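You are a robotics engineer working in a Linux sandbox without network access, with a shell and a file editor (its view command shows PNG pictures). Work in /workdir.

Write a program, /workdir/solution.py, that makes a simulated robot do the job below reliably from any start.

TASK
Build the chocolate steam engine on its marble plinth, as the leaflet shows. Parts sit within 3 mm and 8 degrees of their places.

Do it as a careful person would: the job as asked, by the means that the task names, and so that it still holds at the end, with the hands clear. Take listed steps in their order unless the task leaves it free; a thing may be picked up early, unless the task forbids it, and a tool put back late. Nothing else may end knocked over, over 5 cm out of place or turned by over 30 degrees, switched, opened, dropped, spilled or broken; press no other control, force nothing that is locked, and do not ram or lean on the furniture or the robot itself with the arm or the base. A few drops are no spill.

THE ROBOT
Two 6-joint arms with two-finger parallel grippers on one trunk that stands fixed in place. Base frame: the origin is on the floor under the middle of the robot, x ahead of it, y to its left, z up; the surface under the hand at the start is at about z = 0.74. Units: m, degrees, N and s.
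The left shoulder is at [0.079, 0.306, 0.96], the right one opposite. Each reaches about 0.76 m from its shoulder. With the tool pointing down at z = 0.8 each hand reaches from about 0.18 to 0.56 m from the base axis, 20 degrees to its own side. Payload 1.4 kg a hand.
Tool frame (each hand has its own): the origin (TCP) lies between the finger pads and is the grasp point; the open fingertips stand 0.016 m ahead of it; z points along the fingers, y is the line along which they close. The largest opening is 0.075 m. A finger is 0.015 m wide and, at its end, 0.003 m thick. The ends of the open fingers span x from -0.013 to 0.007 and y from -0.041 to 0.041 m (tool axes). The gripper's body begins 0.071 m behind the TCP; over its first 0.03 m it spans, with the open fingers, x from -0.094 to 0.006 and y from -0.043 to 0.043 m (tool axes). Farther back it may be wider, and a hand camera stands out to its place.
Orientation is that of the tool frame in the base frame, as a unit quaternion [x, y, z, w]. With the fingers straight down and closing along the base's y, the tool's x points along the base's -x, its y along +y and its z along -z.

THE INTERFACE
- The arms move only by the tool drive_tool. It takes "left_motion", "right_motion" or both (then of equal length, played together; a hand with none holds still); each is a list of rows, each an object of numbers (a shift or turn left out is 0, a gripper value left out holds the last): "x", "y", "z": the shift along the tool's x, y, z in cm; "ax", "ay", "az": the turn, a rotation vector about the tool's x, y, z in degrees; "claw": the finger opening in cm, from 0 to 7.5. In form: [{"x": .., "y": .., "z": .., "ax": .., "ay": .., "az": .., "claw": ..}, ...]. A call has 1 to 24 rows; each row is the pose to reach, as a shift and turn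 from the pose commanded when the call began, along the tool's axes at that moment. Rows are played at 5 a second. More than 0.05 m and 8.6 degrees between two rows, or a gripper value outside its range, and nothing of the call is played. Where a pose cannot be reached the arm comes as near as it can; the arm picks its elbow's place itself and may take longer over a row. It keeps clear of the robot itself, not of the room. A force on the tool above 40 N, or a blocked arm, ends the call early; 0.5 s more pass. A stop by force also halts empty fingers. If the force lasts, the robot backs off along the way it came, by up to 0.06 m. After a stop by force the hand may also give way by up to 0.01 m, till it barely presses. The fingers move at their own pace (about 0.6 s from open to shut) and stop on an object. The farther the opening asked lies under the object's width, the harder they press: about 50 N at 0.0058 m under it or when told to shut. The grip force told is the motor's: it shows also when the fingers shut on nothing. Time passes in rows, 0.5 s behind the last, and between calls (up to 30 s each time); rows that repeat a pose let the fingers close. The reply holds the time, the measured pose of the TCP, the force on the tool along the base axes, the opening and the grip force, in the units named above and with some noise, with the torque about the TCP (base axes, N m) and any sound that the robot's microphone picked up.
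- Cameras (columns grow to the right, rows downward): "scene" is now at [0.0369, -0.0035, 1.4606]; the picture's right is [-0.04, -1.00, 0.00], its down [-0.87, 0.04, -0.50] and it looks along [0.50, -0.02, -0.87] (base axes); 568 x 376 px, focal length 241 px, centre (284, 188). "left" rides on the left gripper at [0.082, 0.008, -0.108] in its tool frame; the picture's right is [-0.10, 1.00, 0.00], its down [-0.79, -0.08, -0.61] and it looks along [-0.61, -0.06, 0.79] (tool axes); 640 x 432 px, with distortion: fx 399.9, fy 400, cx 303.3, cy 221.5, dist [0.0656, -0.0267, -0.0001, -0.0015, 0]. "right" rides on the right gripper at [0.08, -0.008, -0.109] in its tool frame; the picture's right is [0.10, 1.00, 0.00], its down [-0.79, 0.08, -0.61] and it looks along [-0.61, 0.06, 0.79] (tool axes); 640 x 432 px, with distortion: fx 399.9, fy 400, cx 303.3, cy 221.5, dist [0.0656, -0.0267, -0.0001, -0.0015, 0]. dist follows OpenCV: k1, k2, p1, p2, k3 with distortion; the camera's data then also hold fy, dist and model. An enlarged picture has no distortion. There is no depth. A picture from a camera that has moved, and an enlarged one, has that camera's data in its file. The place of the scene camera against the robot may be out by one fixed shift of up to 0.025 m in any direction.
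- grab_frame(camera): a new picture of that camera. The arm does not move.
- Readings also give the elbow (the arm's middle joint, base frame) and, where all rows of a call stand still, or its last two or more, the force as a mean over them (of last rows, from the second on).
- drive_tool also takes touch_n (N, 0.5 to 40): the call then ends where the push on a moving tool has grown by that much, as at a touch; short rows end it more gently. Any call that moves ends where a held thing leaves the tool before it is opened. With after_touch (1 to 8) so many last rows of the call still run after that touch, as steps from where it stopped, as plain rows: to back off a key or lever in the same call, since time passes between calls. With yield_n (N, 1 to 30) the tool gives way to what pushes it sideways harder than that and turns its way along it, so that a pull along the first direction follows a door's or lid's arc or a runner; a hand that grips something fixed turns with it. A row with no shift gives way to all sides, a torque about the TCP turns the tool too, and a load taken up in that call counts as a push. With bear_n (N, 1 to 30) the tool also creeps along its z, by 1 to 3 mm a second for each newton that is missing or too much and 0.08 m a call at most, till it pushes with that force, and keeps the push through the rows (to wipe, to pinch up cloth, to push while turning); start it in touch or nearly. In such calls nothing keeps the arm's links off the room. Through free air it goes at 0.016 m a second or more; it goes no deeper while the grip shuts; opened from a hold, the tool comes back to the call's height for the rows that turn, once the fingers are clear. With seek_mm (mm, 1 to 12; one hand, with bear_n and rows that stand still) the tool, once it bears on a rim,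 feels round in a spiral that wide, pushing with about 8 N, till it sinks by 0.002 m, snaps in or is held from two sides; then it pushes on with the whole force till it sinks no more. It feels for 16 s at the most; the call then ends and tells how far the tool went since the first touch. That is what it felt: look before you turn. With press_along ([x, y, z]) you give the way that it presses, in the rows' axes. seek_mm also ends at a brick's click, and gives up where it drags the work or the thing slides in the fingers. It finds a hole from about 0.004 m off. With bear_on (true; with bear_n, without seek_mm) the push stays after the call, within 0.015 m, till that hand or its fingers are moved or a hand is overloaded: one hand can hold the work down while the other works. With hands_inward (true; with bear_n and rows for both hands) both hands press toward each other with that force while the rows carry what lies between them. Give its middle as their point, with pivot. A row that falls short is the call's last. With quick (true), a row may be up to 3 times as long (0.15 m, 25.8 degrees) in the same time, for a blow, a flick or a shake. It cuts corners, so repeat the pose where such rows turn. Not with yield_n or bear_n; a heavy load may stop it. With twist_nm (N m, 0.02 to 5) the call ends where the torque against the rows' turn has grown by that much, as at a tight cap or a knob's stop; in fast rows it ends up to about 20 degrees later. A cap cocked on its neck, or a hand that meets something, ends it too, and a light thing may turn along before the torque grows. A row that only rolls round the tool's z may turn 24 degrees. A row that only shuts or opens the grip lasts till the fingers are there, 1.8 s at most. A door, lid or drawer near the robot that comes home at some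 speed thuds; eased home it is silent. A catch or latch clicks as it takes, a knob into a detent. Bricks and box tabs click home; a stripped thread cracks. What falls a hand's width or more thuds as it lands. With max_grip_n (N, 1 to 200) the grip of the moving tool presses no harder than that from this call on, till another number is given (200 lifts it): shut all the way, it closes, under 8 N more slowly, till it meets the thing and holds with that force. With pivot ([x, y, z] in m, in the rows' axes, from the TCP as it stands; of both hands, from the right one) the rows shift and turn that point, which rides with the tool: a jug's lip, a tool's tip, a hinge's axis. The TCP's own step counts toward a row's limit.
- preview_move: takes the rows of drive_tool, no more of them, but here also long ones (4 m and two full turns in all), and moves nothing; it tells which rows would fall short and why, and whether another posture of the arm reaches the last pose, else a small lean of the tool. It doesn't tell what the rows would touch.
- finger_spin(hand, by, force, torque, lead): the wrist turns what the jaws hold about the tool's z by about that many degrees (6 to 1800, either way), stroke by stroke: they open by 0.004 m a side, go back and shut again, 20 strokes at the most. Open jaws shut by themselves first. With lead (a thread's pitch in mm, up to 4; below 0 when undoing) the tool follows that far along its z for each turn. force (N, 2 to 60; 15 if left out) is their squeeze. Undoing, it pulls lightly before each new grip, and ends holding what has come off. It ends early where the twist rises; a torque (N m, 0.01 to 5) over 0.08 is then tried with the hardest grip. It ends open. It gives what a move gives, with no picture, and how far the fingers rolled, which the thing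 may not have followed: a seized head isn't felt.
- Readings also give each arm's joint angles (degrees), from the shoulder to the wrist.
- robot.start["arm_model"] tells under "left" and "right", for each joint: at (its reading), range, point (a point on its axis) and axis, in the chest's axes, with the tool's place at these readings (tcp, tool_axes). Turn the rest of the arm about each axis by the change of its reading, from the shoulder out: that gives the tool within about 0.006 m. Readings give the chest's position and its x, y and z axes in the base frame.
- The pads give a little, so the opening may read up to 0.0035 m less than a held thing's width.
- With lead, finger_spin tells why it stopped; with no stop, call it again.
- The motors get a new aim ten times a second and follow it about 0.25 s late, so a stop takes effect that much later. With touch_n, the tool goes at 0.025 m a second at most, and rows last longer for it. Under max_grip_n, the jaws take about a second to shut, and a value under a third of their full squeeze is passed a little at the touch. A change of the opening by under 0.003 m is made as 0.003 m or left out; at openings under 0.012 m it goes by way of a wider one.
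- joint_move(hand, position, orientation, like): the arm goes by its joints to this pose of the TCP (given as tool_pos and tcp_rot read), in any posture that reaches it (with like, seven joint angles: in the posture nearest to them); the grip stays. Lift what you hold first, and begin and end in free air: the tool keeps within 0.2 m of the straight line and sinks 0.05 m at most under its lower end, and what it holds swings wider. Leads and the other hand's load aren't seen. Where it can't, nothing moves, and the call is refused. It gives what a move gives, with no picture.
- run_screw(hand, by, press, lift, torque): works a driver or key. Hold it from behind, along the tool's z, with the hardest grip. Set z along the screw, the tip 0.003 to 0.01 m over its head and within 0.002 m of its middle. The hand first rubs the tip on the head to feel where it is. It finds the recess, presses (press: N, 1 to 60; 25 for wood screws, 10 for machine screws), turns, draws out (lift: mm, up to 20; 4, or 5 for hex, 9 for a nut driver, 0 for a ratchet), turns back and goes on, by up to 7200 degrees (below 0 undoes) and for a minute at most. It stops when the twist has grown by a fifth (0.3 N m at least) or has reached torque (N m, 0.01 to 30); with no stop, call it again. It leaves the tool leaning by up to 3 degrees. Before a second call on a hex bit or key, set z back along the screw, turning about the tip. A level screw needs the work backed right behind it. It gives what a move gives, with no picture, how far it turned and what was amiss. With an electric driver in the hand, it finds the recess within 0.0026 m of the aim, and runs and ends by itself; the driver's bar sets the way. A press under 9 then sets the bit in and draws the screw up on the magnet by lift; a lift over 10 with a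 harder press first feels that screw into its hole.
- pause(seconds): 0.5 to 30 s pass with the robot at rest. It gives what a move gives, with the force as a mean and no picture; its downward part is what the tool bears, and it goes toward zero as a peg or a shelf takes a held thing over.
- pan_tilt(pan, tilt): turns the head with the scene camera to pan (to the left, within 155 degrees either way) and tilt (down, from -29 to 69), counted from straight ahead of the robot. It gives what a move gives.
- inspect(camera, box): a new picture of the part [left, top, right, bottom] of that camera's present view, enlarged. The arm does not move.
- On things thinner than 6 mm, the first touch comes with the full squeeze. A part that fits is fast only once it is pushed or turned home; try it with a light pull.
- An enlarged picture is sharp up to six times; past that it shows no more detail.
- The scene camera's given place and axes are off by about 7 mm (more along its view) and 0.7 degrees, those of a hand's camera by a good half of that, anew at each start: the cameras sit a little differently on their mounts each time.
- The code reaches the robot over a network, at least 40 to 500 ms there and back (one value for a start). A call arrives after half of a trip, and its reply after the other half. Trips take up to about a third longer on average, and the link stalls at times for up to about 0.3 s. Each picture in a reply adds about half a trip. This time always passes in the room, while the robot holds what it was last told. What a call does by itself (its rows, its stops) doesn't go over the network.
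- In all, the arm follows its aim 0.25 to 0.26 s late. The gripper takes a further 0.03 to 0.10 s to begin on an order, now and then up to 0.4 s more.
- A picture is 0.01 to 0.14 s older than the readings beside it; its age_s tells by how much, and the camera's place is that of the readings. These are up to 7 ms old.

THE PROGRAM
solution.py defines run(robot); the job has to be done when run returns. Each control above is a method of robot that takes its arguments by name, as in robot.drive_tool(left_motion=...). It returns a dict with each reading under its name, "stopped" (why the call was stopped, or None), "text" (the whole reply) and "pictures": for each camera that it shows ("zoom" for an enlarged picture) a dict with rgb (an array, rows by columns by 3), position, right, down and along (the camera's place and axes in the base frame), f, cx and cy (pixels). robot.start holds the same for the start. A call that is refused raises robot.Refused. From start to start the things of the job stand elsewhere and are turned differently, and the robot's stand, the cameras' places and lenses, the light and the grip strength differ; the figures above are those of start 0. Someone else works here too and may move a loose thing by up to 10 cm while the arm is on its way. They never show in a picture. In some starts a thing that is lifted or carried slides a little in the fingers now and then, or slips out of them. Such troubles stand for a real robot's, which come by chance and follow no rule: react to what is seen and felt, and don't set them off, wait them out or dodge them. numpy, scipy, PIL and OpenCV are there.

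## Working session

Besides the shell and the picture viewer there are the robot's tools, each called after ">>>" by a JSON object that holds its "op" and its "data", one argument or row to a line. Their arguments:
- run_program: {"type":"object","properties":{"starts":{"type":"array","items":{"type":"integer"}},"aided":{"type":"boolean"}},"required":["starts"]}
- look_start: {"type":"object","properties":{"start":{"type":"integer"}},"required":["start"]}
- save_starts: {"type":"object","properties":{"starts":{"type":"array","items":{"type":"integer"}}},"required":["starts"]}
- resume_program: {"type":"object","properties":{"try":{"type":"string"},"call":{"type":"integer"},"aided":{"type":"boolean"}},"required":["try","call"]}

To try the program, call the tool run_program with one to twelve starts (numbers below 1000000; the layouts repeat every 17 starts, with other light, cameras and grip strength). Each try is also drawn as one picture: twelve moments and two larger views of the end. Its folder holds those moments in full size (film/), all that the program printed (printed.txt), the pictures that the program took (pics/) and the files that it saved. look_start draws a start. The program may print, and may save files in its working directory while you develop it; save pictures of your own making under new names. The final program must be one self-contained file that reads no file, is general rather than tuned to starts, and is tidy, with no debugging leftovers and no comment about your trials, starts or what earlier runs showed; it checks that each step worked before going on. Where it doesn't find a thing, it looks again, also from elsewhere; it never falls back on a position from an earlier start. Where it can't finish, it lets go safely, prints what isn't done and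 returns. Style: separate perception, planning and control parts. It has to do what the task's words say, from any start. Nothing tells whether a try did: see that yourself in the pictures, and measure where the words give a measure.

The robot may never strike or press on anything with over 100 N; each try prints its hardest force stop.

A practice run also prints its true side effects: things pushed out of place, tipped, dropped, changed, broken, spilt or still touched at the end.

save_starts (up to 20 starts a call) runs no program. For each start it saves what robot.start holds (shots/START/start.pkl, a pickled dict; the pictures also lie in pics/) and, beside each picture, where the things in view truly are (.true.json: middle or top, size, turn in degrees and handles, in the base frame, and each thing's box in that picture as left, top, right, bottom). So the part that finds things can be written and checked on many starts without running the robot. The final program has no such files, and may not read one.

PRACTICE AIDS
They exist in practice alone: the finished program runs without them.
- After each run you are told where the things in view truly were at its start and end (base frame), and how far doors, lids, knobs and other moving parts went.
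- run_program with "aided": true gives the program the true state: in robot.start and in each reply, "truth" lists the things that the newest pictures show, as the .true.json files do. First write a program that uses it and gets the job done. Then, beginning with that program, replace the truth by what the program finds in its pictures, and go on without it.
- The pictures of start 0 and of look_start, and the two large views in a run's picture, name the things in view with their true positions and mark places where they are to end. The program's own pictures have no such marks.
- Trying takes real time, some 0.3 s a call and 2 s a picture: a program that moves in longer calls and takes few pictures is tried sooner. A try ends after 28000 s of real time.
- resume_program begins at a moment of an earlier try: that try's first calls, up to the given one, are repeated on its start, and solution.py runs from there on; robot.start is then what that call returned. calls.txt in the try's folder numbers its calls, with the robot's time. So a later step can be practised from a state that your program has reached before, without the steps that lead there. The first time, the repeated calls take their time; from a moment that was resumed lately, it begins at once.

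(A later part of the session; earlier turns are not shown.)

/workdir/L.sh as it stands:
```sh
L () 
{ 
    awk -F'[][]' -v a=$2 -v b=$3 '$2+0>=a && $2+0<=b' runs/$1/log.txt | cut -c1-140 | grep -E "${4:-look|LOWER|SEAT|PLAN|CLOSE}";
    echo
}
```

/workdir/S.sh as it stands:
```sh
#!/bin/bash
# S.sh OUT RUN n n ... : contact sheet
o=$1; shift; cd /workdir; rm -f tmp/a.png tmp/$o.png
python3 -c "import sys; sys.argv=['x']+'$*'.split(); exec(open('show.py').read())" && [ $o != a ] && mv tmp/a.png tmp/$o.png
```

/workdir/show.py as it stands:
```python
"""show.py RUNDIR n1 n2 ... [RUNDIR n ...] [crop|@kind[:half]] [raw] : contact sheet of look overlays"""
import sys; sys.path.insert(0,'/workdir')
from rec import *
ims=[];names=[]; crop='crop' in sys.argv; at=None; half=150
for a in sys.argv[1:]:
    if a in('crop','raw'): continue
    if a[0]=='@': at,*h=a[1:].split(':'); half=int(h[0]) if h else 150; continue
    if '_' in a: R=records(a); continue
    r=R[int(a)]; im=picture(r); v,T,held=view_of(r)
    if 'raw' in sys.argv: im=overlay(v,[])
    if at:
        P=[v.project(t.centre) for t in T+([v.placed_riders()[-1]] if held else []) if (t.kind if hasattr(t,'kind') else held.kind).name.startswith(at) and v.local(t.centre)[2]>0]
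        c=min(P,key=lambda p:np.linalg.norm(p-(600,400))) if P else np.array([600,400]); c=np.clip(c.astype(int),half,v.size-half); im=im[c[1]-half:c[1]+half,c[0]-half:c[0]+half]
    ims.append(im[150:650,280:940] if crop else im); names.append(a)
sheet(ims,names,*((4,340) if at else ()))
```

```bash
cd /workdir && cat src/56_scene.py
```

```text
# ======================================================================================
# Perception: keeping track of the things and of the arms' true poses
# ======================================================================================

NEAR_REACHES = 4 * MM, 2 * MM, 1.2 * MM
PLACE_MM, PLACE_DEG = 2.6, 7
SEATED_SPREAD = spread_of((0.5 * MM, 0.5 * MM, 0.3 * MM), (0.3 * DEG, 0.3 * DEG, 0.7 * DEG))
SEATED_TURN = np.array([0.5, 0.5, 2.5]) * DEG


def levelled(T, z):
    return pose(turn_between(T[:3, 2], Z) @ T[:3, :3], [T[0, 3], T[1, 3], z])


def without_each(items, others):
    """The items, less one for each of the others."""
    items = list(items)
    for other in others:
        if other in items:
            items.remove(other)
    return items


class Scene:
    """The things known to lie on the table or to sit on the engine, and the bounds of the room that the arms have."""

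    def __init__(self):
        self.things, self.bounds = [], [TRUNK]

    @property
    def obstacles(self):
        return self.things + self.bounds

    @property
    def boards(self):
        return [t for t in self.things if t.kind is BOARD]

    def first(self, kind):
        return next((t for t in self.things if t.kind is kind), None)

    def loose(self, kind=None):
        return [t for t in self.things if t.kind in PARTS and t.seat is None and kind in (None, t.kind)]

    def occupant(self, seat):
        return next((t for t in self.things if t.seat is seat), None)

    def engine(self):
        return [self.first(PLINTH)] + [t for t in self.things if t.seat]

    def without(self, thing):
        return [t for t in self.things if t is not thing]

    def missing(self, kinds):
        return without_each(kinds, [thing.kind for thing in self.things])

    def seat_pose(self, seat):
        return self.first(seat.carrier).pose @ shift(np.array(seat.place) * MM)

    def true_place(self, seat):
        """Where a seat would be if no part under it had used any of its play."""
        carrier = self.first(seat.carrier)
        under = carrier.kind.nearest_twin(self.true_place(carrier.seat), carrier.pose) if carrier.seat else carrier.pose
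        return under @ shift(np.array(seat.place) * MM)

    def best_place(self, seat):
        """A seat's pose, shifted half way to its true place as far as it has play to spare."""
        T, spare = self.seat_pose(seat), np.subtract(seat.play, CLOSE_PLAY) * MM
        return T @ shift(np.clip((inv(T) @ self.true_place(seat))[:3, 3] / 2, -spare, spare))

    def drift(self, thing):
        """The level shift by which a seated part is aside from its true place."""
        return (thing.pose - self.true_place(thing.seat))[:3, 3] * (1, 1, 0)

    def aside(self, thing):
        """How far a seated part is aside from its place, on the plinth or on its own carrier, whichever is more."""
        return max(np.linalg.norm(self.drift(thing)), np.linalg.norm((thing.pose - self.seat_pose(thing.seat))[:2, 3]))

    def reseat(self):
        """Keep the seated parts level in their seats, and within the play that these leave them."""
        for thing in filter(None, map(self.occupant, SEATS)):
            T, play = self.seat_pose(thing.seat), np.array(thing.seat.play) * MM
            R = thing.kind.nearest_twin(T, thing.pose)[:3, :3]
            turn = np.clip(rotvec(thing.pose[:3, :3] @ R.T), -SEATED_TURN, SEATED_TURN)
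            thing.pose = pose(rot(turn) @ R, apply(T, np.clip((inv(T) @ thing.pose)[:3, 3], -play, play)))

    def ground(self):
        """Keep the round parts that stand on the table at its height: they are too small for their size to tell it."""
        for thing in self.loose():
            height = thing.pose[2, 3] - floor_height(thing.pose[:3, 3], self.boards)
            if thing.shape.spin_axis is not None and thing.pose[2, 2] > 0.98 and abs(height) < 3.5 * MM:
                thing.pose = shift(-height * Z) @ thing.pose

    def is_covered(self, thing):
        """Whether a part of a later step sits on this seated one."""
        return any(t.seat and (t.seat.carrier is thing.kind or (thing.kind, t.kind) == (WHEELSET, FOOTPLATE))
                   for t in self.things)

    def in_line_with_engine(self, thing, eye):
        """Whether what seems, from there, to be this thing on the table might as well lie on top of the engine."""
        top, sight = max(t.corners[:, 2].max() for t in self.engine()) + 30 * MM, np.linspace(thing.centre, eye, 100)
        return floor_height(sight[sight[:, 2] < top], [self.first(PLINTH)]).max(initial=0) > TABLE_Z

    def open_seats(self):
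        """The empty seats of the first step that isn't done."""
        return next(filter(None, ([seat for seat in step if not self.occupant(seat)] for step in STEPS)), [])

    def seats_near(self, thing):
        """The open seats for a loose part that it lies on or beside, the nearest first."""
        gaps = {s: pose_gap(thing.pose, self.seat_pose(s))[0] for s in self.open_seats() if s.kind is thing.kind}
        return sorted((seat for seat in gaps if gaps[seat] < 25 * MM), key=gaps.get)

    def add(self, thing):
        """Take a thing in. The plinth is what all else is measured from, so it has next to no spread."""
        across = (0.25 if thing.kind is PLINTH else 2) * MM
        thing.spread = resting_spread(thing, across, across / thing.shape.radius, tilt=2 * DEG)
        self.things.append(thing)

    def search(self, view, kinds, aloft=False, propped=False, doubt=0.0):
        """Add those of the missing things that the view shows."""
        for kind in self.missing(kinds):
            thing = Finder(view, kind, self.things, not aloft, aloft, propped).find(doubt=doubt)
            if thing:
                self.add(thing)

    def search_engine(self, view):
        """Add those missing parts that the view shows on the engine: on the guides of their seats, or anywhere."""
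        for seat in self.open_seats():
            if seat.kind in self.missing(PARTS):
                perched = Body(moved(self.seat_pose(seat), (seat.entry - 3) * MM * Z), seat.kind.shape)
                finder = Finder(view, seat.kind, self.things, aloft=True, level=perched.corners[:, 2].min())
                if thing := finder.find(spots=[view.project(perched.centre)]):
                    self.add(thing)
        self.search(view, PARTS, aloft=True)

    def fence(self, view):
        """Put walls along both ends of the table, as anything may stand beyond them."""
        across = view.at_height(8 * np.argwhere(table_outline(view, 8))[:, ::-1] + 4, TABLE_Z)[:, 1] / MM
        beyond = [mirrored(s, np.max(s * across, initial=550) + 30, 3000) for s in BOTH]
        self.bounds = [TRUNK] + [Body(np.eye(4), Shape([block((0, 1000), y, (0, 1600), GREY)])) for y in beyond]

    def relocate_engine(self, view):
        """Follow the plinth, and what sits on it, if it has been moved; tells how far that was."""
        engine, plinth = self.engine(), self.first(PLINTH)
        kind = Kind("engine", merged_shape(engine), ONCE, [-Z], [], enough_support=0.45)
        finder = Finder(view, kind, self.boards, True)
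        found = finder.find(rival=Thing(plinth.pose, kind.shape, kind=kind))
        distance = np.linalg.norm(found.corners - apply(plinth.pose, kind.shape.corners), axis=1).max() if found else 0
        if distance < 2.5 * MM:
            return 0.0
        change = found.pose @ inv(plinth.pose)
        for thing in engine:
            thing.pose = change @ thing.pose
        return distance

    def forget_unseen(self, view):
        """Drop the things on the table that the view doesn't show where they are believed to be."""
        for thing in [t for t in self.things if t not in self.engine() and not is_aloft(t)]:
            twin = thing.at(thing.pose, resting_spread(thing, 2 * MM, 3 * DEG))
            if locate_body(view, twin, self.without(thing), [twin.pose], 4 * MM)[0] < thing.kind.enough_support:
                self.things.remove(thing)

    def level(self, view):
        """Correct the camera's height and tilt till the fixtures, as it sees them, lie flat on the table."""
        self.things = [t for t in self.things if t.kind is not LEAFLET]
        guesses = [(t, t.pose) for t in self.things]
        for thing in self.things:
            thing.pose = levelled(thing.pose, TABLE_Z)
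            thing.spread = resting_spread(thing, 50 * MM, 10 * DEG)
        Fit(view, self.things, self.things, [view.camera] + self.things, guesses)
        fixtures, self.things = self.things, []
        for thing in fixtures:
            self.add(thing)
        self.search(view, FIXTURES)


def locate_camera(view, things, doubtful=None):
    """Fit a hand camera, and within their spreads the things it shows, but for a doubtful one; gives the fit."""
    shown = [t for t in things if view.may_show(t)]
    marks = [t for t in shown if t.kind is not LEAFLET and t is not doubtful]
    if not marks:
        return None
    centre = min((t.centre for t in marks), key=lambda c: np.linalg.norm(view.project(c) - view.middle))
    distance = max(view.local(centre)[2], 0.1)
    sd = np.sqrt(np.diag(view.camera.spread))
    window = 6 * MM + 3 * np.hypot(sd[:2], distance * sd[4:2:-1]).max()
    reaches = np.geomspace(np.clip(0.3 * window, 4 * MM, 10 * MM), 1.2 * MM, 4 if window > 25 * MM else 3)
    rated = []
    for change in (inv(colour_shift(view, marks, distance, window)), np.eye(4)):
        fit = Fit(view, shown, marks, [view.camera] + marks, [(view.camera, change @ view.camera.pose)], reaches)
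        rated.append((fit.overall_support(marks)[0], fit))
        fit.undo(fit.slots)
        if rated[-1][0] > 0.82:
            break
    fit = max(rated, key=lambda entry: entry[0])[1]
    fit.redo()
    return fit


def locate_body(view, body, others, guesses, window=10 * MM):
    """Fit one body, from the best of these poses or, if there is a window, of places that far beside them.

    Gives the share of its edges that the picture confirms, and their number.
    """
    prior, shown = body.pose, [t for t in others if t is not body and view.may_show(t)] + [body]
    results = []
    for guess, slide in itertools.product(guesses, (False, True) if window else (False,)):
        if slide:
            guess = colour_shift(view, [Body(guess, body.shape)], view.local(body.centre)[2], window) @ guess
        fit = Fit(view, shown, [body], [body], [(body, guess)], NEAR_REACHES[0 if window else 1:])
        share, count = fit.support(body)
        results.append((share - 0.03 * len(results) ** 0.5 - fit.strain() / 200, share, count, body.pose))
        body.pose = prior
        if results[-1][0] > 0.8 or (count < FEW_EDGES and len(results) == 1):
            break
    _, share, count, body.pose = max(results, key=lambda result: result[0])
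    return share, count


def triangulate(views, thing, others):
    """Refine a part's pose from several views together, where no floor under it tells how far off it is."""
    for _ in range(3):
        thing.spread = spread_seen_from(shift(-thing.shape.centre), spread_of(3 * MM, 15 * DEG))
        for view in views:
            shown = [t for t in others if view.may_show(t)] + [thing]
            thing.spread = 4 * Fit(view, shown, [thing], [thing], reaches=NEAR_REACHES).spread(thing)
    thing.spread = spread_seen_from(shift(-thing.shape.centre), spread_of(0.7 * MM, 2 * DEG))


def borne_out(view, thing, others):
    """How well another picture bears out a guess at a part's pose, as a factor of about 1 at best."""
    twin = thing.at(thing.pose, level_spread(thing.pose, 2 * MM, 1.5 * MM, 3 * DEG, 5 * DEG))
    fit = Fit(view, [t for t in others if view.may_show(t)] + [twin], [twin], [twin], reaches=NEAR_REACHES, strict=True)
    return max(credit(fit, twin), 0.3) if fit.support(twin)[1] >= FEW_EDGES else 0.7


def seems_absent(view, thing, others, share):
    """Whether neither the colours nor the edges, of which that share was found, bear a thing out."""
    return share + presence(view, thing, others) < 0.7


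def in_line_with_twin(view, thing, others):
    """Whether the picture has another part of that kind just behind or before it, whose outline may pass for its own."""
    sight, twins = unit(thing.centre - view.eye), [t for t in others if t.kind is thing.kind]
    return any(np.linalg.norm(np.cross(twin.centre - thing.centre, sight)) < thing.shape.radius for twin in twins)


def judge_seating(view, scene, thing, seat):
    """How surely a picture shows a part in its seat (up to 1) or not there (below 0), and its pose if it shows that."""
    place, others = thing.kind.nearest_twin(scene.seat_pose(seat), thing.pose), scene.without(thing)
    home = thing.at(place, level_spread(place, 1.2 * MM, 0.3 * MM, 0.7 * DEG, 1.5 * DEG))
    share, count = locate_body(view, home, others, [place], 0)
    if count < FEW_EDGES:
        return 0.0, None
    if share < 0.85 and not in_line_with_twin(view, home, others):
        astray = thing.at(place, level_spread(place, 3 * MM, 4 * MM, 6 * DEG, 6 * DEG))
        better = locate_body(view, astray, others, [moved(place, height * MM * Z) for height in (0, 4, 9)])[0]
        if better > max(share + 0.15, 0.6):
            home, share = astray, better
    if seems_absent(view, home, others, share):
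        return -0.5, None
    if share < 0.55:
        return 0.1, None
    if way_up_is_right(view, home, others) < 0:
        return -0.5, home.pose @ OVERTURNED
    offset, angle = thing.kind.misfit(home.pose, place)
    aside = np.linalg.norm(offset[:2]) / max(PLACE_MM, max(seat.play) + 1)
    if np.hypot(aside, max(offset[2], 0) / PLACE_MM) > MM or angle > max(PLACE_DEG * DEG, 3 * MM / thing.shape.radius):
        return -0.5, home.pose
    return min((share - 0.5) / 0.35, count / (2 * FEW_EDGES), 1), home.pose


@dataclass(eq=False)
class Held(Thing):
    """A part in the hand, given in the tool frame.

    anchor is the pose in which it was last found to have settled; width is what it measures there unsqueezed.
    """
    anchor: np.ndarray = None
    width: float = 0.0
    measured: bool = False


def locate_held(view, held, mount, others):
    """Fit the part in the hand, which mostly stays as it was taken but may slide down or swing between the pads."""
    tool, to_part = view.camera.pose @ inv(mount), shift(-PAD) @ held.anchor
    swing = 2 * DEG if held.shape.spin_axis is not None else 5 * DEG
    steady = spread_of(0.5 * MM, 1 * DEG)
    loose = spread_of((0.9 * MM, 0.6 * MM, 0.9 * MM), (1.5 * DEG, swing, 1.5 * DEG))
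    loose[:3, :3] += np.outer(*[2.5 * MM * tool[2, :3] * (1, 0, 1)] * 2)
    stays, slid = [held.at(tool @ held.anchor, spread_seen_from(to_part, spread)) for spread in (steady, loose)]
    view.riders, riders = view.riders[:-1], view.riders
    share, count = locate_body(view, stays, others, [stays.pose], 0)
    if count >= FEW_EDGES:
        if share > 0.55:
            held.pose = inv(tool) @ stays.pose
        if share < 0.85 or not held.measured or pose_gap(held.pose, held.anchor)[0] > 1.2 * MM:
            swings = shift(PAD) @ pose(rot(np.array([0, -12, 12, -25, 25])[:, None] * DEG * Y)) @ shift(-PAD)
            better, count = locate_body(view, slid, others, tool @ swings @ held.anchor)
            for slip in (10 * MM, 20 * MM, 30 * MM):
                if max(share, better) < 0.6:
                    far = held.at(tool @ moved(held.anchor, -slip * unit(tool[2, :3] * (1, 0, 1))), 4 * slid.spread)
                    result = locate_body(view, far, others, tool @ swings @ inv(tool) @ far.pose)
                    if result[0] > 0.7 and result[1] >= 2 * FEW_EDGES:
                        (better, count), slid = result, far
            moves = not held.measured or pose_gap(tool @ held.anchor, slid.pose)[0] > 1.5 * MM
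            if count >= FEW_EDGES and better > max(0.55, share + (-0.03 if moves else 0.1)):
                held.pose = held.anchor = inv(tool) @ slid.pose
                held.measured = True
    view.riders = riders


def measure_mount(view, gap):
    """The hand camera's pose in the tool frame, from where it sees the open fingers; None if it doesn't."""
    tips, roots = [Body(np.eye(4), shape) for shape in finger_shapes(gap)]
    camera = view.camera
    camera.spread = spread_of((3 * MM, 3 * MM, 5 * MM), 0.3 * DEG)
    guess = inv(colour_shift(view, [tips], 0.13, 12 * MM)) @ camera.pose
    fit = Fit(view, [tips, roots], [tips], [camera], [(camera, guess)], np.geomspace(6 * MM, 1.2 * MM, 4))
    return camera.pose if fit.support(tips)[0] > 0.7 else None


class ArmModel:
    """Learns from the hand camera how the tool's true pose differs from the one the joint readings give.

    Its state: joint offsets, the joints' sag under load, shift and tilt of the arm's base, and a
    remainder at the tool that fades as the arm moves on.
    """
    OFFSETS, SAG, SHIFT, TILT, REST = np.split(np.arange(21), [6, 10, 13, 15])
    DOUBT = np.r_[[2 * DEG] * 6, np.array([3, 3, 8, 8]) * DEG, 15 * MM, 15 * MM, 3 * MM, [0.3 * DEG] * 2,
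                  [1.5 * MM] * 3, [0.3 * DEG] * 3]

    def __init__(self, side):
        self.side, self.mount, self.mount_measured = side, nominal_mount(side), False
        self.state, self.covariance = np.zeros(21), np.diag(self.DOUBT ** 2)
        self.last_q = np.zeros(6)

    def _fading(self, q):
        return np.exp(-np.linalg.norm(q - self.last_q, axis=-1, keepdims=True) / 0.8)

    def _tool(self, q, state):
        points, T = arm_chain(self.side, q)
        across = np.stack([-np.sin(q[..., 0]), np.cos(q[..., 0]), 0 * q[..., 0]], -1)
        axes = np.stack([across] * 3 + [unit(np.cross(points[..., 3, :] - points[..., 2, :], across))], -2)
        levers = np.sum(np.cross(T[..., None, :3, 3] - points, -Z) * axes, -1)
        bent = q + state[self.OFFSETS]
        bent[..., 1:5] += levers * state[self.SAG]
        base = ARM_BASE[self.side]
        moved = pose(rot([*state[self.TILT], 0]), base + state[self.SHIFT]) @ shift(-base)
        return moved @ forward(self.side, bent) @ step_pose(state[self.REST] * self._fading(q))

    def tool(self, q):
        """The true tool poses at these joint readings."""
        return self._tool(q, self.state)

    def joints(self, T, rounds=2):
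        """The joint readings at which the tool truly has these poses, and the room left to their limits."""
        q, room = inverse(self.side, T)
        for _ in range(rounds):
            q, room = inverse(self.side, T @ inv(self.tool(q)) @ forward(self.side, q))
        return q, room

    def camera(self, q):
        """Take note that the arm has moved to q; gives its camera, with the spread of what is known of it."""
        keep = np.ones(21)
        keep[self.REST] = min(self._fading(q)[0], 0.98)
        self.state[self.REST] *= self._fading(q)
        self.covariance = self.covariance * np.outer(keep, keep) + np.diag((1 - keep ** 2) * self.DOUBT ** 2)
        self.last_q = q
        expected = self.tool(q) @ self.mount
        nudged = np.array([self._tool(q, self.state + nudge) @ self.mount for nudge in 1e-4 * np.eye(21)])
        self.slopes = pose_step(inv(expected) @ nudged).T / 1e-4
        return Body(expected, None, self.slopes @ self.covariance @ self.slopes.T)

    def shake(self, doubt):
        """Allow for the scene having shifted against the arm by about that much."""
        self.covariance[self.SHIFT[:2], self.SHIFT[:2]] += doubt ** 2

    def nearest_joints(self, T, point):
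        """Joint readings within the limits that put a point of the tool where T has it, turned as alike as can be."""
        def miss(q):
            tool = self.tool(q)
            return np.r_[(apply(tool, point) - apply(T, point)) / MM, pose_step(inv(T) @ tool)[3:] / (2 * DEG)]

        q = self.joints(T)[0]
        low, high = joint_limits(1.5 * DEG)
        if (q > low).all() and (q < high).all():
            return q
        return least_squares(miss, within_limits(q, 2 * DEG), bounds=(low, high), x_scale=DEG, max_nfev=12).x

    def learn(self, camera, spread):
        """Take in where a picture showed that camera to be."""
        gain = self.covariance @ self.slopes.T @ np.linalg.inv(camera.spread)
        self.covariance -= gain @ (camera.spread - spread) @ gain.T
        for _ in range(3):
            self.state += gain @ pose_step(inv(self.tool(self.last_q) @ self.mount) @ camera.pose)
```

```bash
cd /workdir && . ./L.sh; L 060_start119 451 485 "." | cut -c1-170; ./S.sh b 060_start119 1 80 81 82 83 84
```

```text
[ 451] look79 d=0.7mm 0.1deg sup 0.92  
[ 451] SEATED True cab [0.2 -0.5 -0.] 0.7
[ 451] PLAN lamp (385,-267,740) 1^ yaw-0 -> r cost 6.1/0 w16 table (380,14,759) 0v yaw-75 from (385,-267,759) 1v yaw-90 2s
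[ 455] travel r q=[16 25 116 39 -2 -77] miss [-2.7 3.3 -8.] 0.4
[ 458] look80 d=1.5mm 0.1deg sup 0.85  
[ 459] travel r q=[7 45 77 73 -2 13] miss [0. -1.1 3.1] 0.3
[ 462] look81 d=1.5mm 0.2deg sup 0.85  
[ 462] TROUBLE the lamp is not where it was
[ 463] line miss [-0.1 -0.6 2.4] 0.1 F=[0. 0. -1.]
[ 464] travel r q=[-38 -30 90 80 0 0] miss [2.2 -2.6 2.] 0.3
[ 472] ENGINE moved 0.0
[ 472] FORGOT []
[ 472] SURVEY82 missing []
[ 472] PLAN lamp (383,-282,740) 0^ yaw0 -> r cost 6.1/0 w16 table (380,14,759) 0v yaw-120 from (383,-282,759) 0v yaw-180 2s
[ 476] travel r q=[5 31 108 42 -2 2] miss [-2.4 1.6 -7.9] 0.9
[ 479] look83 d=2.5mm 0.3deg sup 0.89  
[ 480] travel r q=[-6 36 92 67 3 78] miss [0.2 1.1 3.1] 0.4
[ 483] look84 d=1.0mm 0.2deg sup 0.97  
[ 483] TROUBLE the lamp is not where it was
[ 484] line miss [-0. 0.6 1.6] 0.2 F=[0. 0. -0.]
[ 485] travel r q=[-38 -30 90 80 0 0] miss [3.6 0.9 1.4] 0.6
```

View /workdir/tmp/b.png

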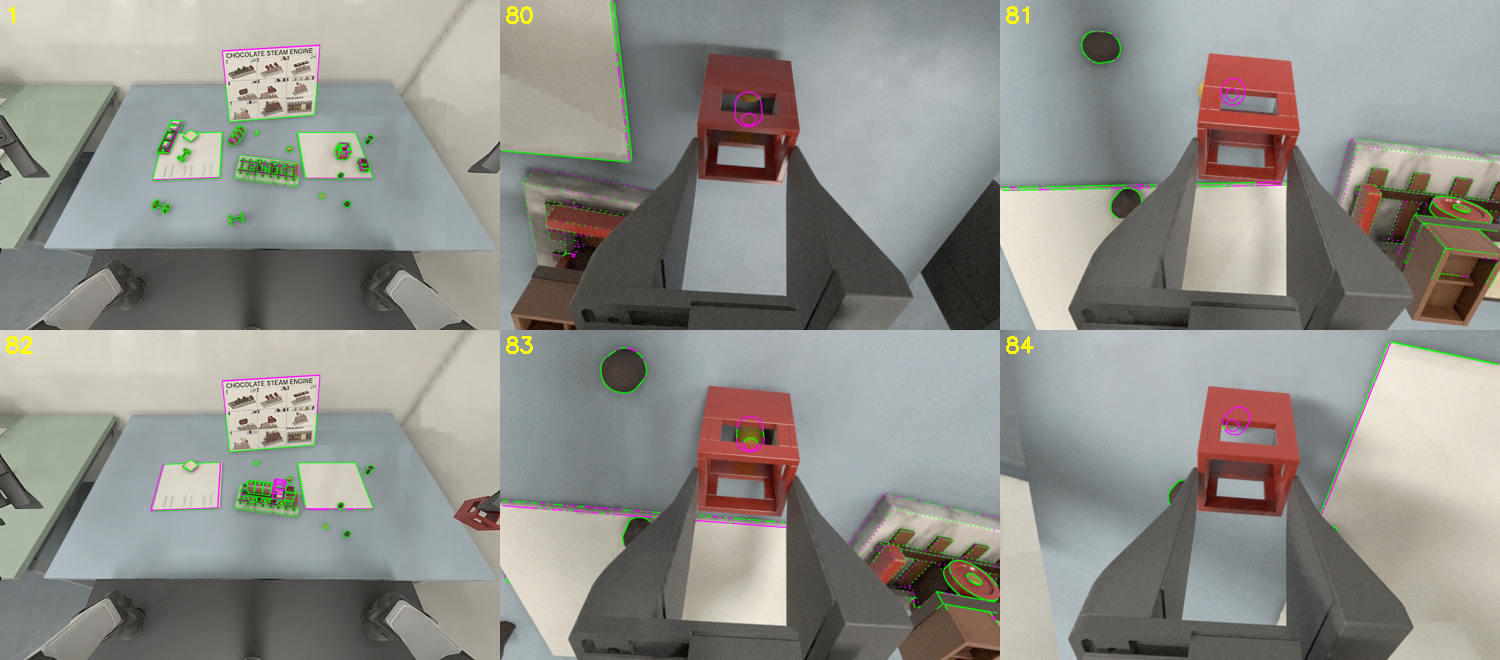

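```bash
cd /workdir && . ./L.sh; L 060_start119 388 451 "." | cut -c1-170; ./S.sh b 060_start119 crop 71 72 74 75 76 77 78 79
```

```text
[ 388] look69 d=0.4mm 0.2deg sup 0.84  
[ 388] SEATED True bunker [0.7 -0.5 -0.] 0.4
[ 388] PLAN cab (578,-388,747) 0^ yaw86 -> r cost 0.5/0 w48 seat6 (492,-107,833) 15v yaw-99 from (578,-385,770) 15v yaw86 0s
[ 390] travel r q=[-7 68 36 75 -17 84] miss [0.4 1.5 0.8] 0.4
[ 393] look70 d=1.5mm 0.7deg sup 0.97  
[ 393] identified cab [0.1 0.7 0.2] 0.6 views 1
[ 394] line miss [-0.3 -1.3 -0.4] 0.1 F=[-8. 0. 0.]
[ 397] look71 d=1.5mm 0.2deg sup 0.95  
[ 398] line miss [-0.4 0.1 -0.8] 0.2 F=[-1. 1. -0.]
[ 401] look72 d=0.2mm 0.0deg sup 0.95  
[ 404] CLOSE gap 47.5 F 13.3 moved [-0. -0.9 -0.3]
[ 405] line miss [-1.3 -0.2 -0.7] 0.0 F=[0. 1. -1.]
[ 408] look73 d=0.3mm 0.1deg sup 0.97  held 0.86/172 [-0.7 0.1 -0.3 -0. 0.4 -0.3]
[ 408] PLAN cab in hand -> r cost 0.1/0 w48 seat6 (492,-108,834) 16v yaw-99 0s
[ 411] travel r q=[25 45 57 69 11 -57] miss [-0.2 1.4 -0.6] 0.2
[ 414] look74 d=0.4mm 0.0deg sup 0.90  held 0.87/171 [0. -0.1 -0.5 -0.1 -0.8 0.]
[ 414] NARROW [2. 0. 0.] 53 10
[ 415] line miss [-0.1 1.1 1.8] 0.1 F=[-1. -1. 0.]
[ 416] settle True n=1 to [-0.3 0.1 -0.8] 0.1
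[ 419] look75 d=1.5mm 0.2deg sup 0.93  held 0.92/174 [-0. 0. 0. -0. -0. -0.]
[ 422] settle False n=3 to [-0.4 -0.5 -1.6] 0.1
[ 425] look76 d=0.5mm 0.1deg sup 0.93  held 0.92/174 [-0. -0. 0. 0. 0. -0.1]
[ 426] line miss [-0.3 0.3 -2.1] 0.2 F=[1. 0. 0.]
[ 427] line miss [0.4 0.5 0.5] 0.2 F=[0. -0. 0.]
[ 428] line miss [0. -0.2 -0.9] 0.2 F=[-0. -0. 0.]
[ 429] line miss [-0.7 -0.1 -3.8] 0.2 F=[-0. 1. 0.]
[ 431] line miss [1.5 0.5 4.2] 0.3 F=[-0. 0. -2.]
[ 432] line miss [-1. 0.2 -0.1] 0.2 F=[-0. -0. -0.]
[ 433] line miss [0.3 -0.3 0.] 0.1 F=[-0. -0. -0.]
[ 434] line miss [0.5 0.7 1.1] 0.1 F=[0. -1. -0.]
[ 435] line miss [-0.5 -1.1 -1.1] 0.2 F=[-0. 0. -0.]
[ 436] line miss [0.5 0.2 1.1] 0.1 F=[1. 1. -0.]
[ 437] line miss [-0.2 -0.5 0.6] 0.2 F=[-0. 1. 0.]
[ 438] settle True n=1 to [0.6 -0. 0.6] 0.3
[ 441] look77 d=0.2mm 0.2deg sup 0.91  held 0.82/137 [-0.1 -0. 0. 0.1 0.1 -0.]
[ 442] line miss [-0.7 0.3 -1.6] 0.3 F=[2. 1. 0.]
[ 445] look78 d=1.4mm 0.1deg sup 0.88  held 0.71/132 [0.1 -0. -0. -0. 0. 0.1]
[ 445] LOWERED True [-0.8 -0.4 1.4] 0.2
[ 447] OPEN 65.5 gap 65.6 moved [0. 0.2 0.3]
[ 448] line miss [0.1 -1.4 1.1] 0.2 F=[0. -0. -1.]
[ 451] look79 d=0.7mm 0.1deg sup 0.92  
[ 451] SEATED True cab [0.2 -0.5 -0.] 0.7
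[ 451] PLAN lamp (385,-267,740) 1^ yaw-0 -> r cost 6.1/0 w16 table (380,14,759) 0v yaw-75 from (385,-267,759) 1v yaw-90 2s
```

View /workdir/tmp/b.png

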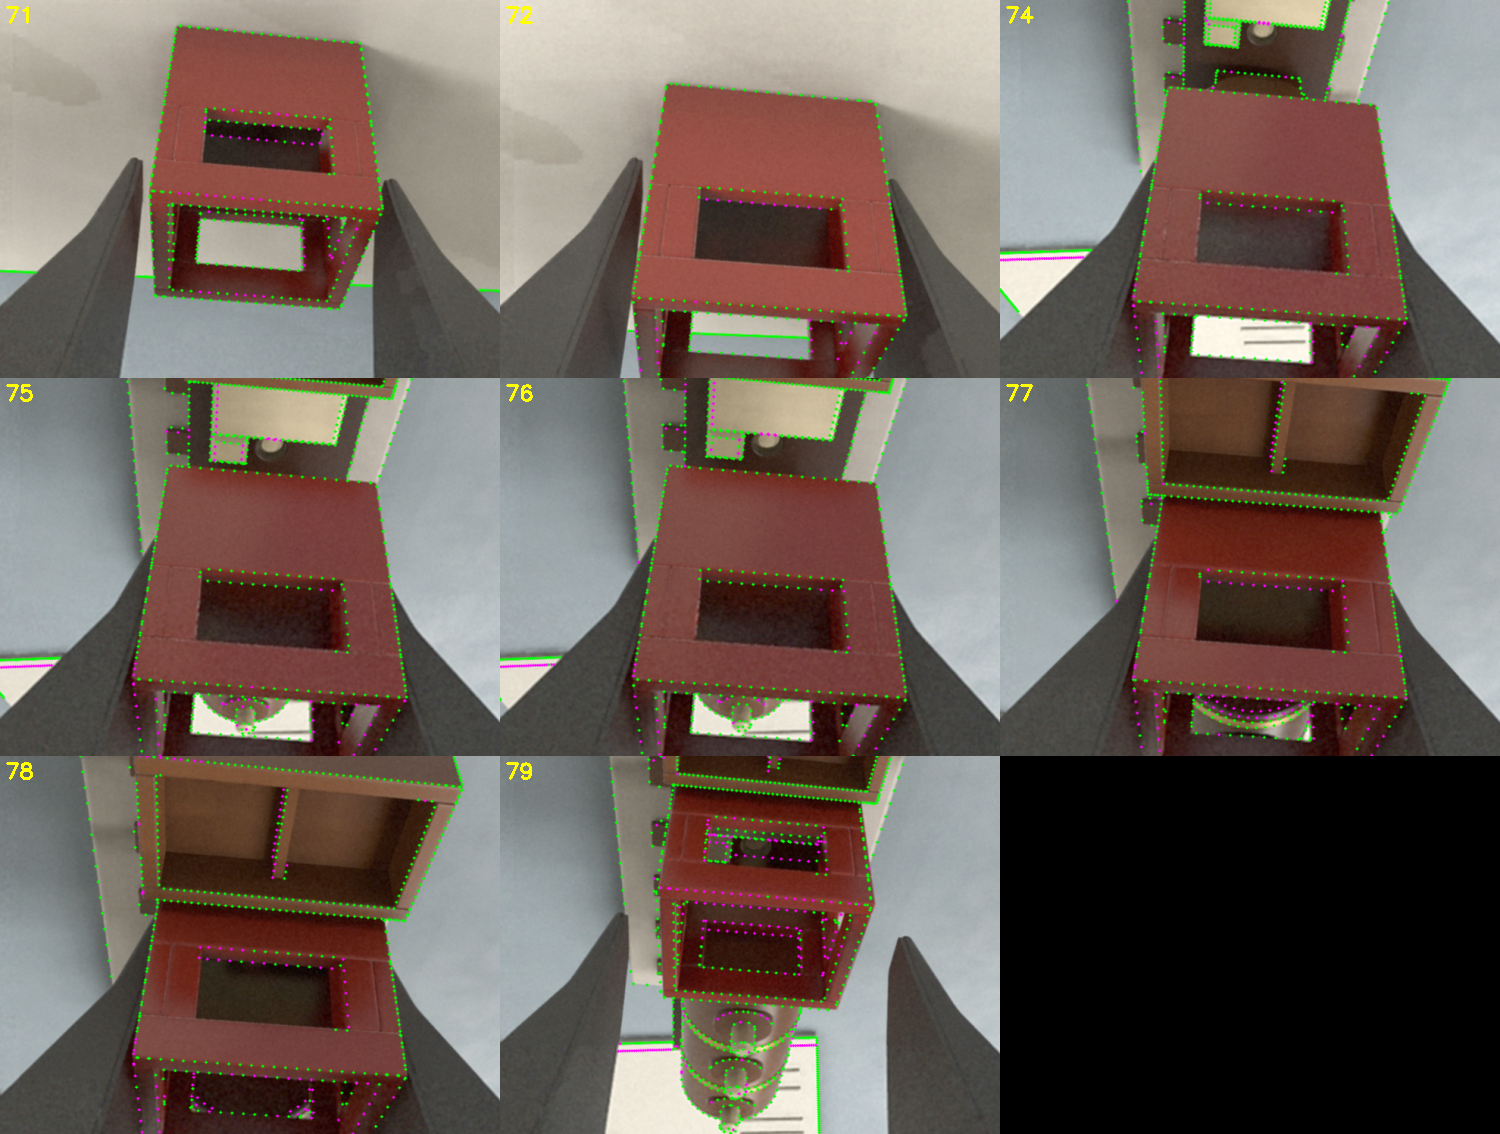

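```bash
cd /workdir && grep -E "TROUBLE|STOP|SOUND|SURVEY|FORGOT|PLAN|SEATED|SITE|ENGINE" runs/060_start118/log.txt | cut -c1-150 | awk -F'[][]' '$2+0<=1000' | head -70
```

```text
[  17] SURVEY1 missing []
[  46] SITE left cost 12.4 w28 [-23.3 23.3] -21 33s
[  80] SURVEY11 missing ['wheelset']
[ 109] PLAN wheelset (334,306,757) 2^ yaw26 -> l cost 0.4/0 w51 seat2 (466,100,786) 0v yaw152 from (333,305,761) 2v yaw-154 0s
[ 129] PLAN wheelset in hand -> l cost 0.1/0 w51 seat2 (467,99,785) 0v yaw152 0s
[ 155] SEATED True wheelset [-0.4 0. 0.1] 0.3
[ 155] PLAN wheelset (382,411,756) 0^ yaw87 -> l cost 0.7/0 w51 seat1 (523,70,795) 15v yaw152 from (382,412,769) 0v yaw-93 0s
[ 176] PLAN wheelset in hand -> l cost 0.1/0 w51 seat1 (523,70,794) 15v yaw152 0s
[ 195] SEATED True wheelset [-0.4 0.1 0.2] 0.5
[ 211] PLAN wheelset (594,123,756) 1^ yaw70 -> l cost 9.6/0 w8 table (437,470,760) 30v yaw-150 from (591,124,758) 31v yaw159 2s
[ 230] PLAN wheelset in hand -> l cost 8.1/0 w10 table (437,470,759) 30v yaw-150 1s
[ 249] PLAN wheelset (441,471,758) 0^ yaw120 -> l cost 3.6/0 w51 seat0 (562,49,794) 30v yaw152 from (440,472,771) 0v yaw-60 0s
[ 269] PLAN wheelset in hand -> l cost 2.9/0 w52 seat0 (562,49,795) 30v yaw152 0s
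[ 290] SEATED True wheelset [1.1 0.5 0.] 0.3
[ 290] PLAN footplate (568,387,746) 2^ yaw86 -> l cost 7.3/1 w54 table (439,499,759) 0v yaw-120 from (569,388,765) 2v yaw86 1s
[ 312] PLAN footplate in hand -> l cost 5.5/0 w54 table (439,498,759) 0v yaw-120 1s
[ 332] PLAN footplate (440,501,740) 0^ yaw-120 -> l cost 1.4/1 w54 seat3 (517,73,820) 15v yaw152 from (438,497,759) 15v yaw-120 0s
[ 356] PLAN footplate in hand -> l cost 0.1/0 w54 seat3 (518,73,821) 15v yaw152 0s
[ 390] SEATED True footplate [-0.2 0.4 0.3] 0.2
[ 390] PLAN boiler (708,372,747) 6^ yaw165 -> l cost 5.7/2 w42 seat4 (544,58,838) 47v yaw138 from (707,373,775) 41v yaw154 0s
[ 410] PLAN boiler in hand -> l cost 3.8/0 w42 seat4 (544,57,841) 48v yaw138 0s
[ 434] SEATED True boiler [0.5 0.4 0.3] 0.2
[ 434] PLAN bunker (566,-365,747) 3^ yaw112 -> r cost 2.1/0 w32 seat5 (445,105,835) 30v yaw-117 from (562,-368,772) 30v yaw-159 0s
[ 459] PLAN bunker in hand -> r cost 0.7/0 w33 seat5 (445,105,836) 29v yaw-117 0s
[ 479] SEATED True bunker [0.2 0.2 0.] 0.4
[ 479] PLAN cab (452,-398,746) 10^ yaw124 -> r cost 3.5/1 w42 seat6 (480,86,868) 30v yaw-118 from (438,-400,803) 38v yaw-141 0s
[ 499] PLAN cab in hand -> r cost 1.7/0 w43 seat6 (479,86,867) 29v yaw-117 0s
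[ 538] SEATED True cab [-0.7 1.3 -0.1] 0.7
[ 538] PLAN lamp (358,-283,740) 1^ yaw0 -> r cost 40.0/0 w16 table (530,-328,765) 0v yaw105 from (357,-283,759) 1v yaw-120 9s
[ 557] PLAN lamp in hand -> r cost 39.7/0 w16 table (530,-330,765) 1v yaw-90 9s
[ 576] PLAN lamp (531,-330,746) 5^ yaw30 -> r cost 28.5/4 w16 table (437,-506,759) 30v yaw60 from (528,-339,764) 56v yaw-102 6s
[ 580] PLAN lamp (531,-328,746) 1^ yaw30 -> r cost 41.3/0 w16 table (530,-329,765) 5v yaw120 from (531,-328,765) 4v yaw-90 8s
[ 601] PLAN lamp in hand -> r cost 40.9/0 w16 table (530,-329,766) 5v yaw120 8s
[ 621] PLAN lamp (530,-329,746) 1^ yaw-120 -> r cost 45.3/0 w16 table (530,-329,765) 5v yaw120 from (530,-328,765) 4v yaw-120 8s
[ 643] PLAN lamp in hand -> r cost 45.0/0 w16 table (529,-330,765) 5v yaw75 8s
[ 663] PLAN lamp (530,-329,745) 1^ yaw75 -> r cost 49.3/0 w16 table (530,-329,765) 5v yaw120 from (530,-329,764) 4v yaw-120 7s
[ 683] PLAN lamp in hand -> r cost 48.9/0 w16 table (530,-328,765) 5v yaw-120 7s
[ 702] PLAN lamp (531,-328,746) 1^ yaw75 -> r cost 53.3/0 w16 table (530,-329,765) 5v yaw120 from (531,-329,765) 4v yaw120 7s
[ 722] PLAN lamp in hand -> r cost 53.2/0 w16 table (530,-328,764) 6v yaw-120 6s
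[ 742] PLAN lamp (532,-328,746) 1^ yaw-165 -> r cost 57.3/0 w16 table (530,-329,765) 5v yaw120 from (532,-328,765) 4v yaw-135 5s
[ 762] PLAN lamp in hand -> r cost 56.9/0 w16 table (529,-328,766) 4v yaw120 5s
[ 781] PLAN lamp (532,-331,745) 1^ yaw90 -> r cost 61.4/0 w16 table (530,-329,765) 5v yaw120 from (532,-331,764) 4v yaw135 5s
[ 802] PLAN lamp in hand -> r cost 60.9/0 w17 table (530,-329,766) 4v yaw120 5s
[ 821] PLAN lamp (531,-330,745) 1^ yaw75 -> r cost 65.4/0 w16 table (530,-329,765) 5v yaw120 from (531,-330,764) 4v yaw135 6s
[ 843] PLAN lamp in hand -> r cost 66.0/0 w16 table (530,-329,763) 4v yaw75 4s
[ 862] PLAN lamp (533,-326,746) 5^ yaw15 -> r cost 22.2/3 w16 seat7 (598,19,835) 60v yaw-102 from (525,-320,767) 57v yaw129 1s
[ 866] PLAN lamp (535,-328,746) 1^ yaw15 -> r cost 69.4/0 w16 table (530,-328,765) 5v yaw-75 from (535,-328,765) 4v yaw120 6s
[ 886] PLAN lamp in hand -> r cost 69.9/0 w16 table (530,-328,763) 5v yaw75 4s
[ 905] TROUBLE the lamp doesn't get any nearer to its place
[ 915] ENGINE moved 0.0
[ 915] FORGOT []
[ 915] SURVEY174 missing []
[ 915] PLAN lamp (531,-329,746) 5^ yaw-30 -> r cost 22.5/4 w16 seat7 (598,19,835) 60v yaw-102 from (523,-323,767) 58v yaw129 1s
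[ 919] PLAN lamp (533,-330,746) 1^ yaw-30 -> r cost 73.4/0 w16 table (530,-328,765) 5v yaw-75 from (533,-331,765) 4v yaw120 6s
[ 942] PLAN lamp in hand -> r cost 72.9/0 w16 table (530,-330,766) 6v yaw105 4s
[ 961] TROUBLE the lamp doesn't get any nearer to its place
[ 971] ENGINE moved 0.0
[ 971] FORGOT []
[ 971] SURVEY184 missing []
[ 971] PLAN lamp (530,-329,746) 5^ yaw-45 -> r cost 21.6/3 w16 seat7 (598,19,835) 60v yaw-102 from (523,-323,768) 56v yaw131 1s
[ 977] PLAN lamp (532,-331,746) 0^ yaw-45 -> r cost 77.4/0 w16 table (530,-328,765) 5v yaw-75 from (533,-331,765) 5v yaw120 6s
[ 996] PLAN lamp in hand -> r cost 76.9/0 w16 table (530,-330,765) 5v yaw75 4s
```

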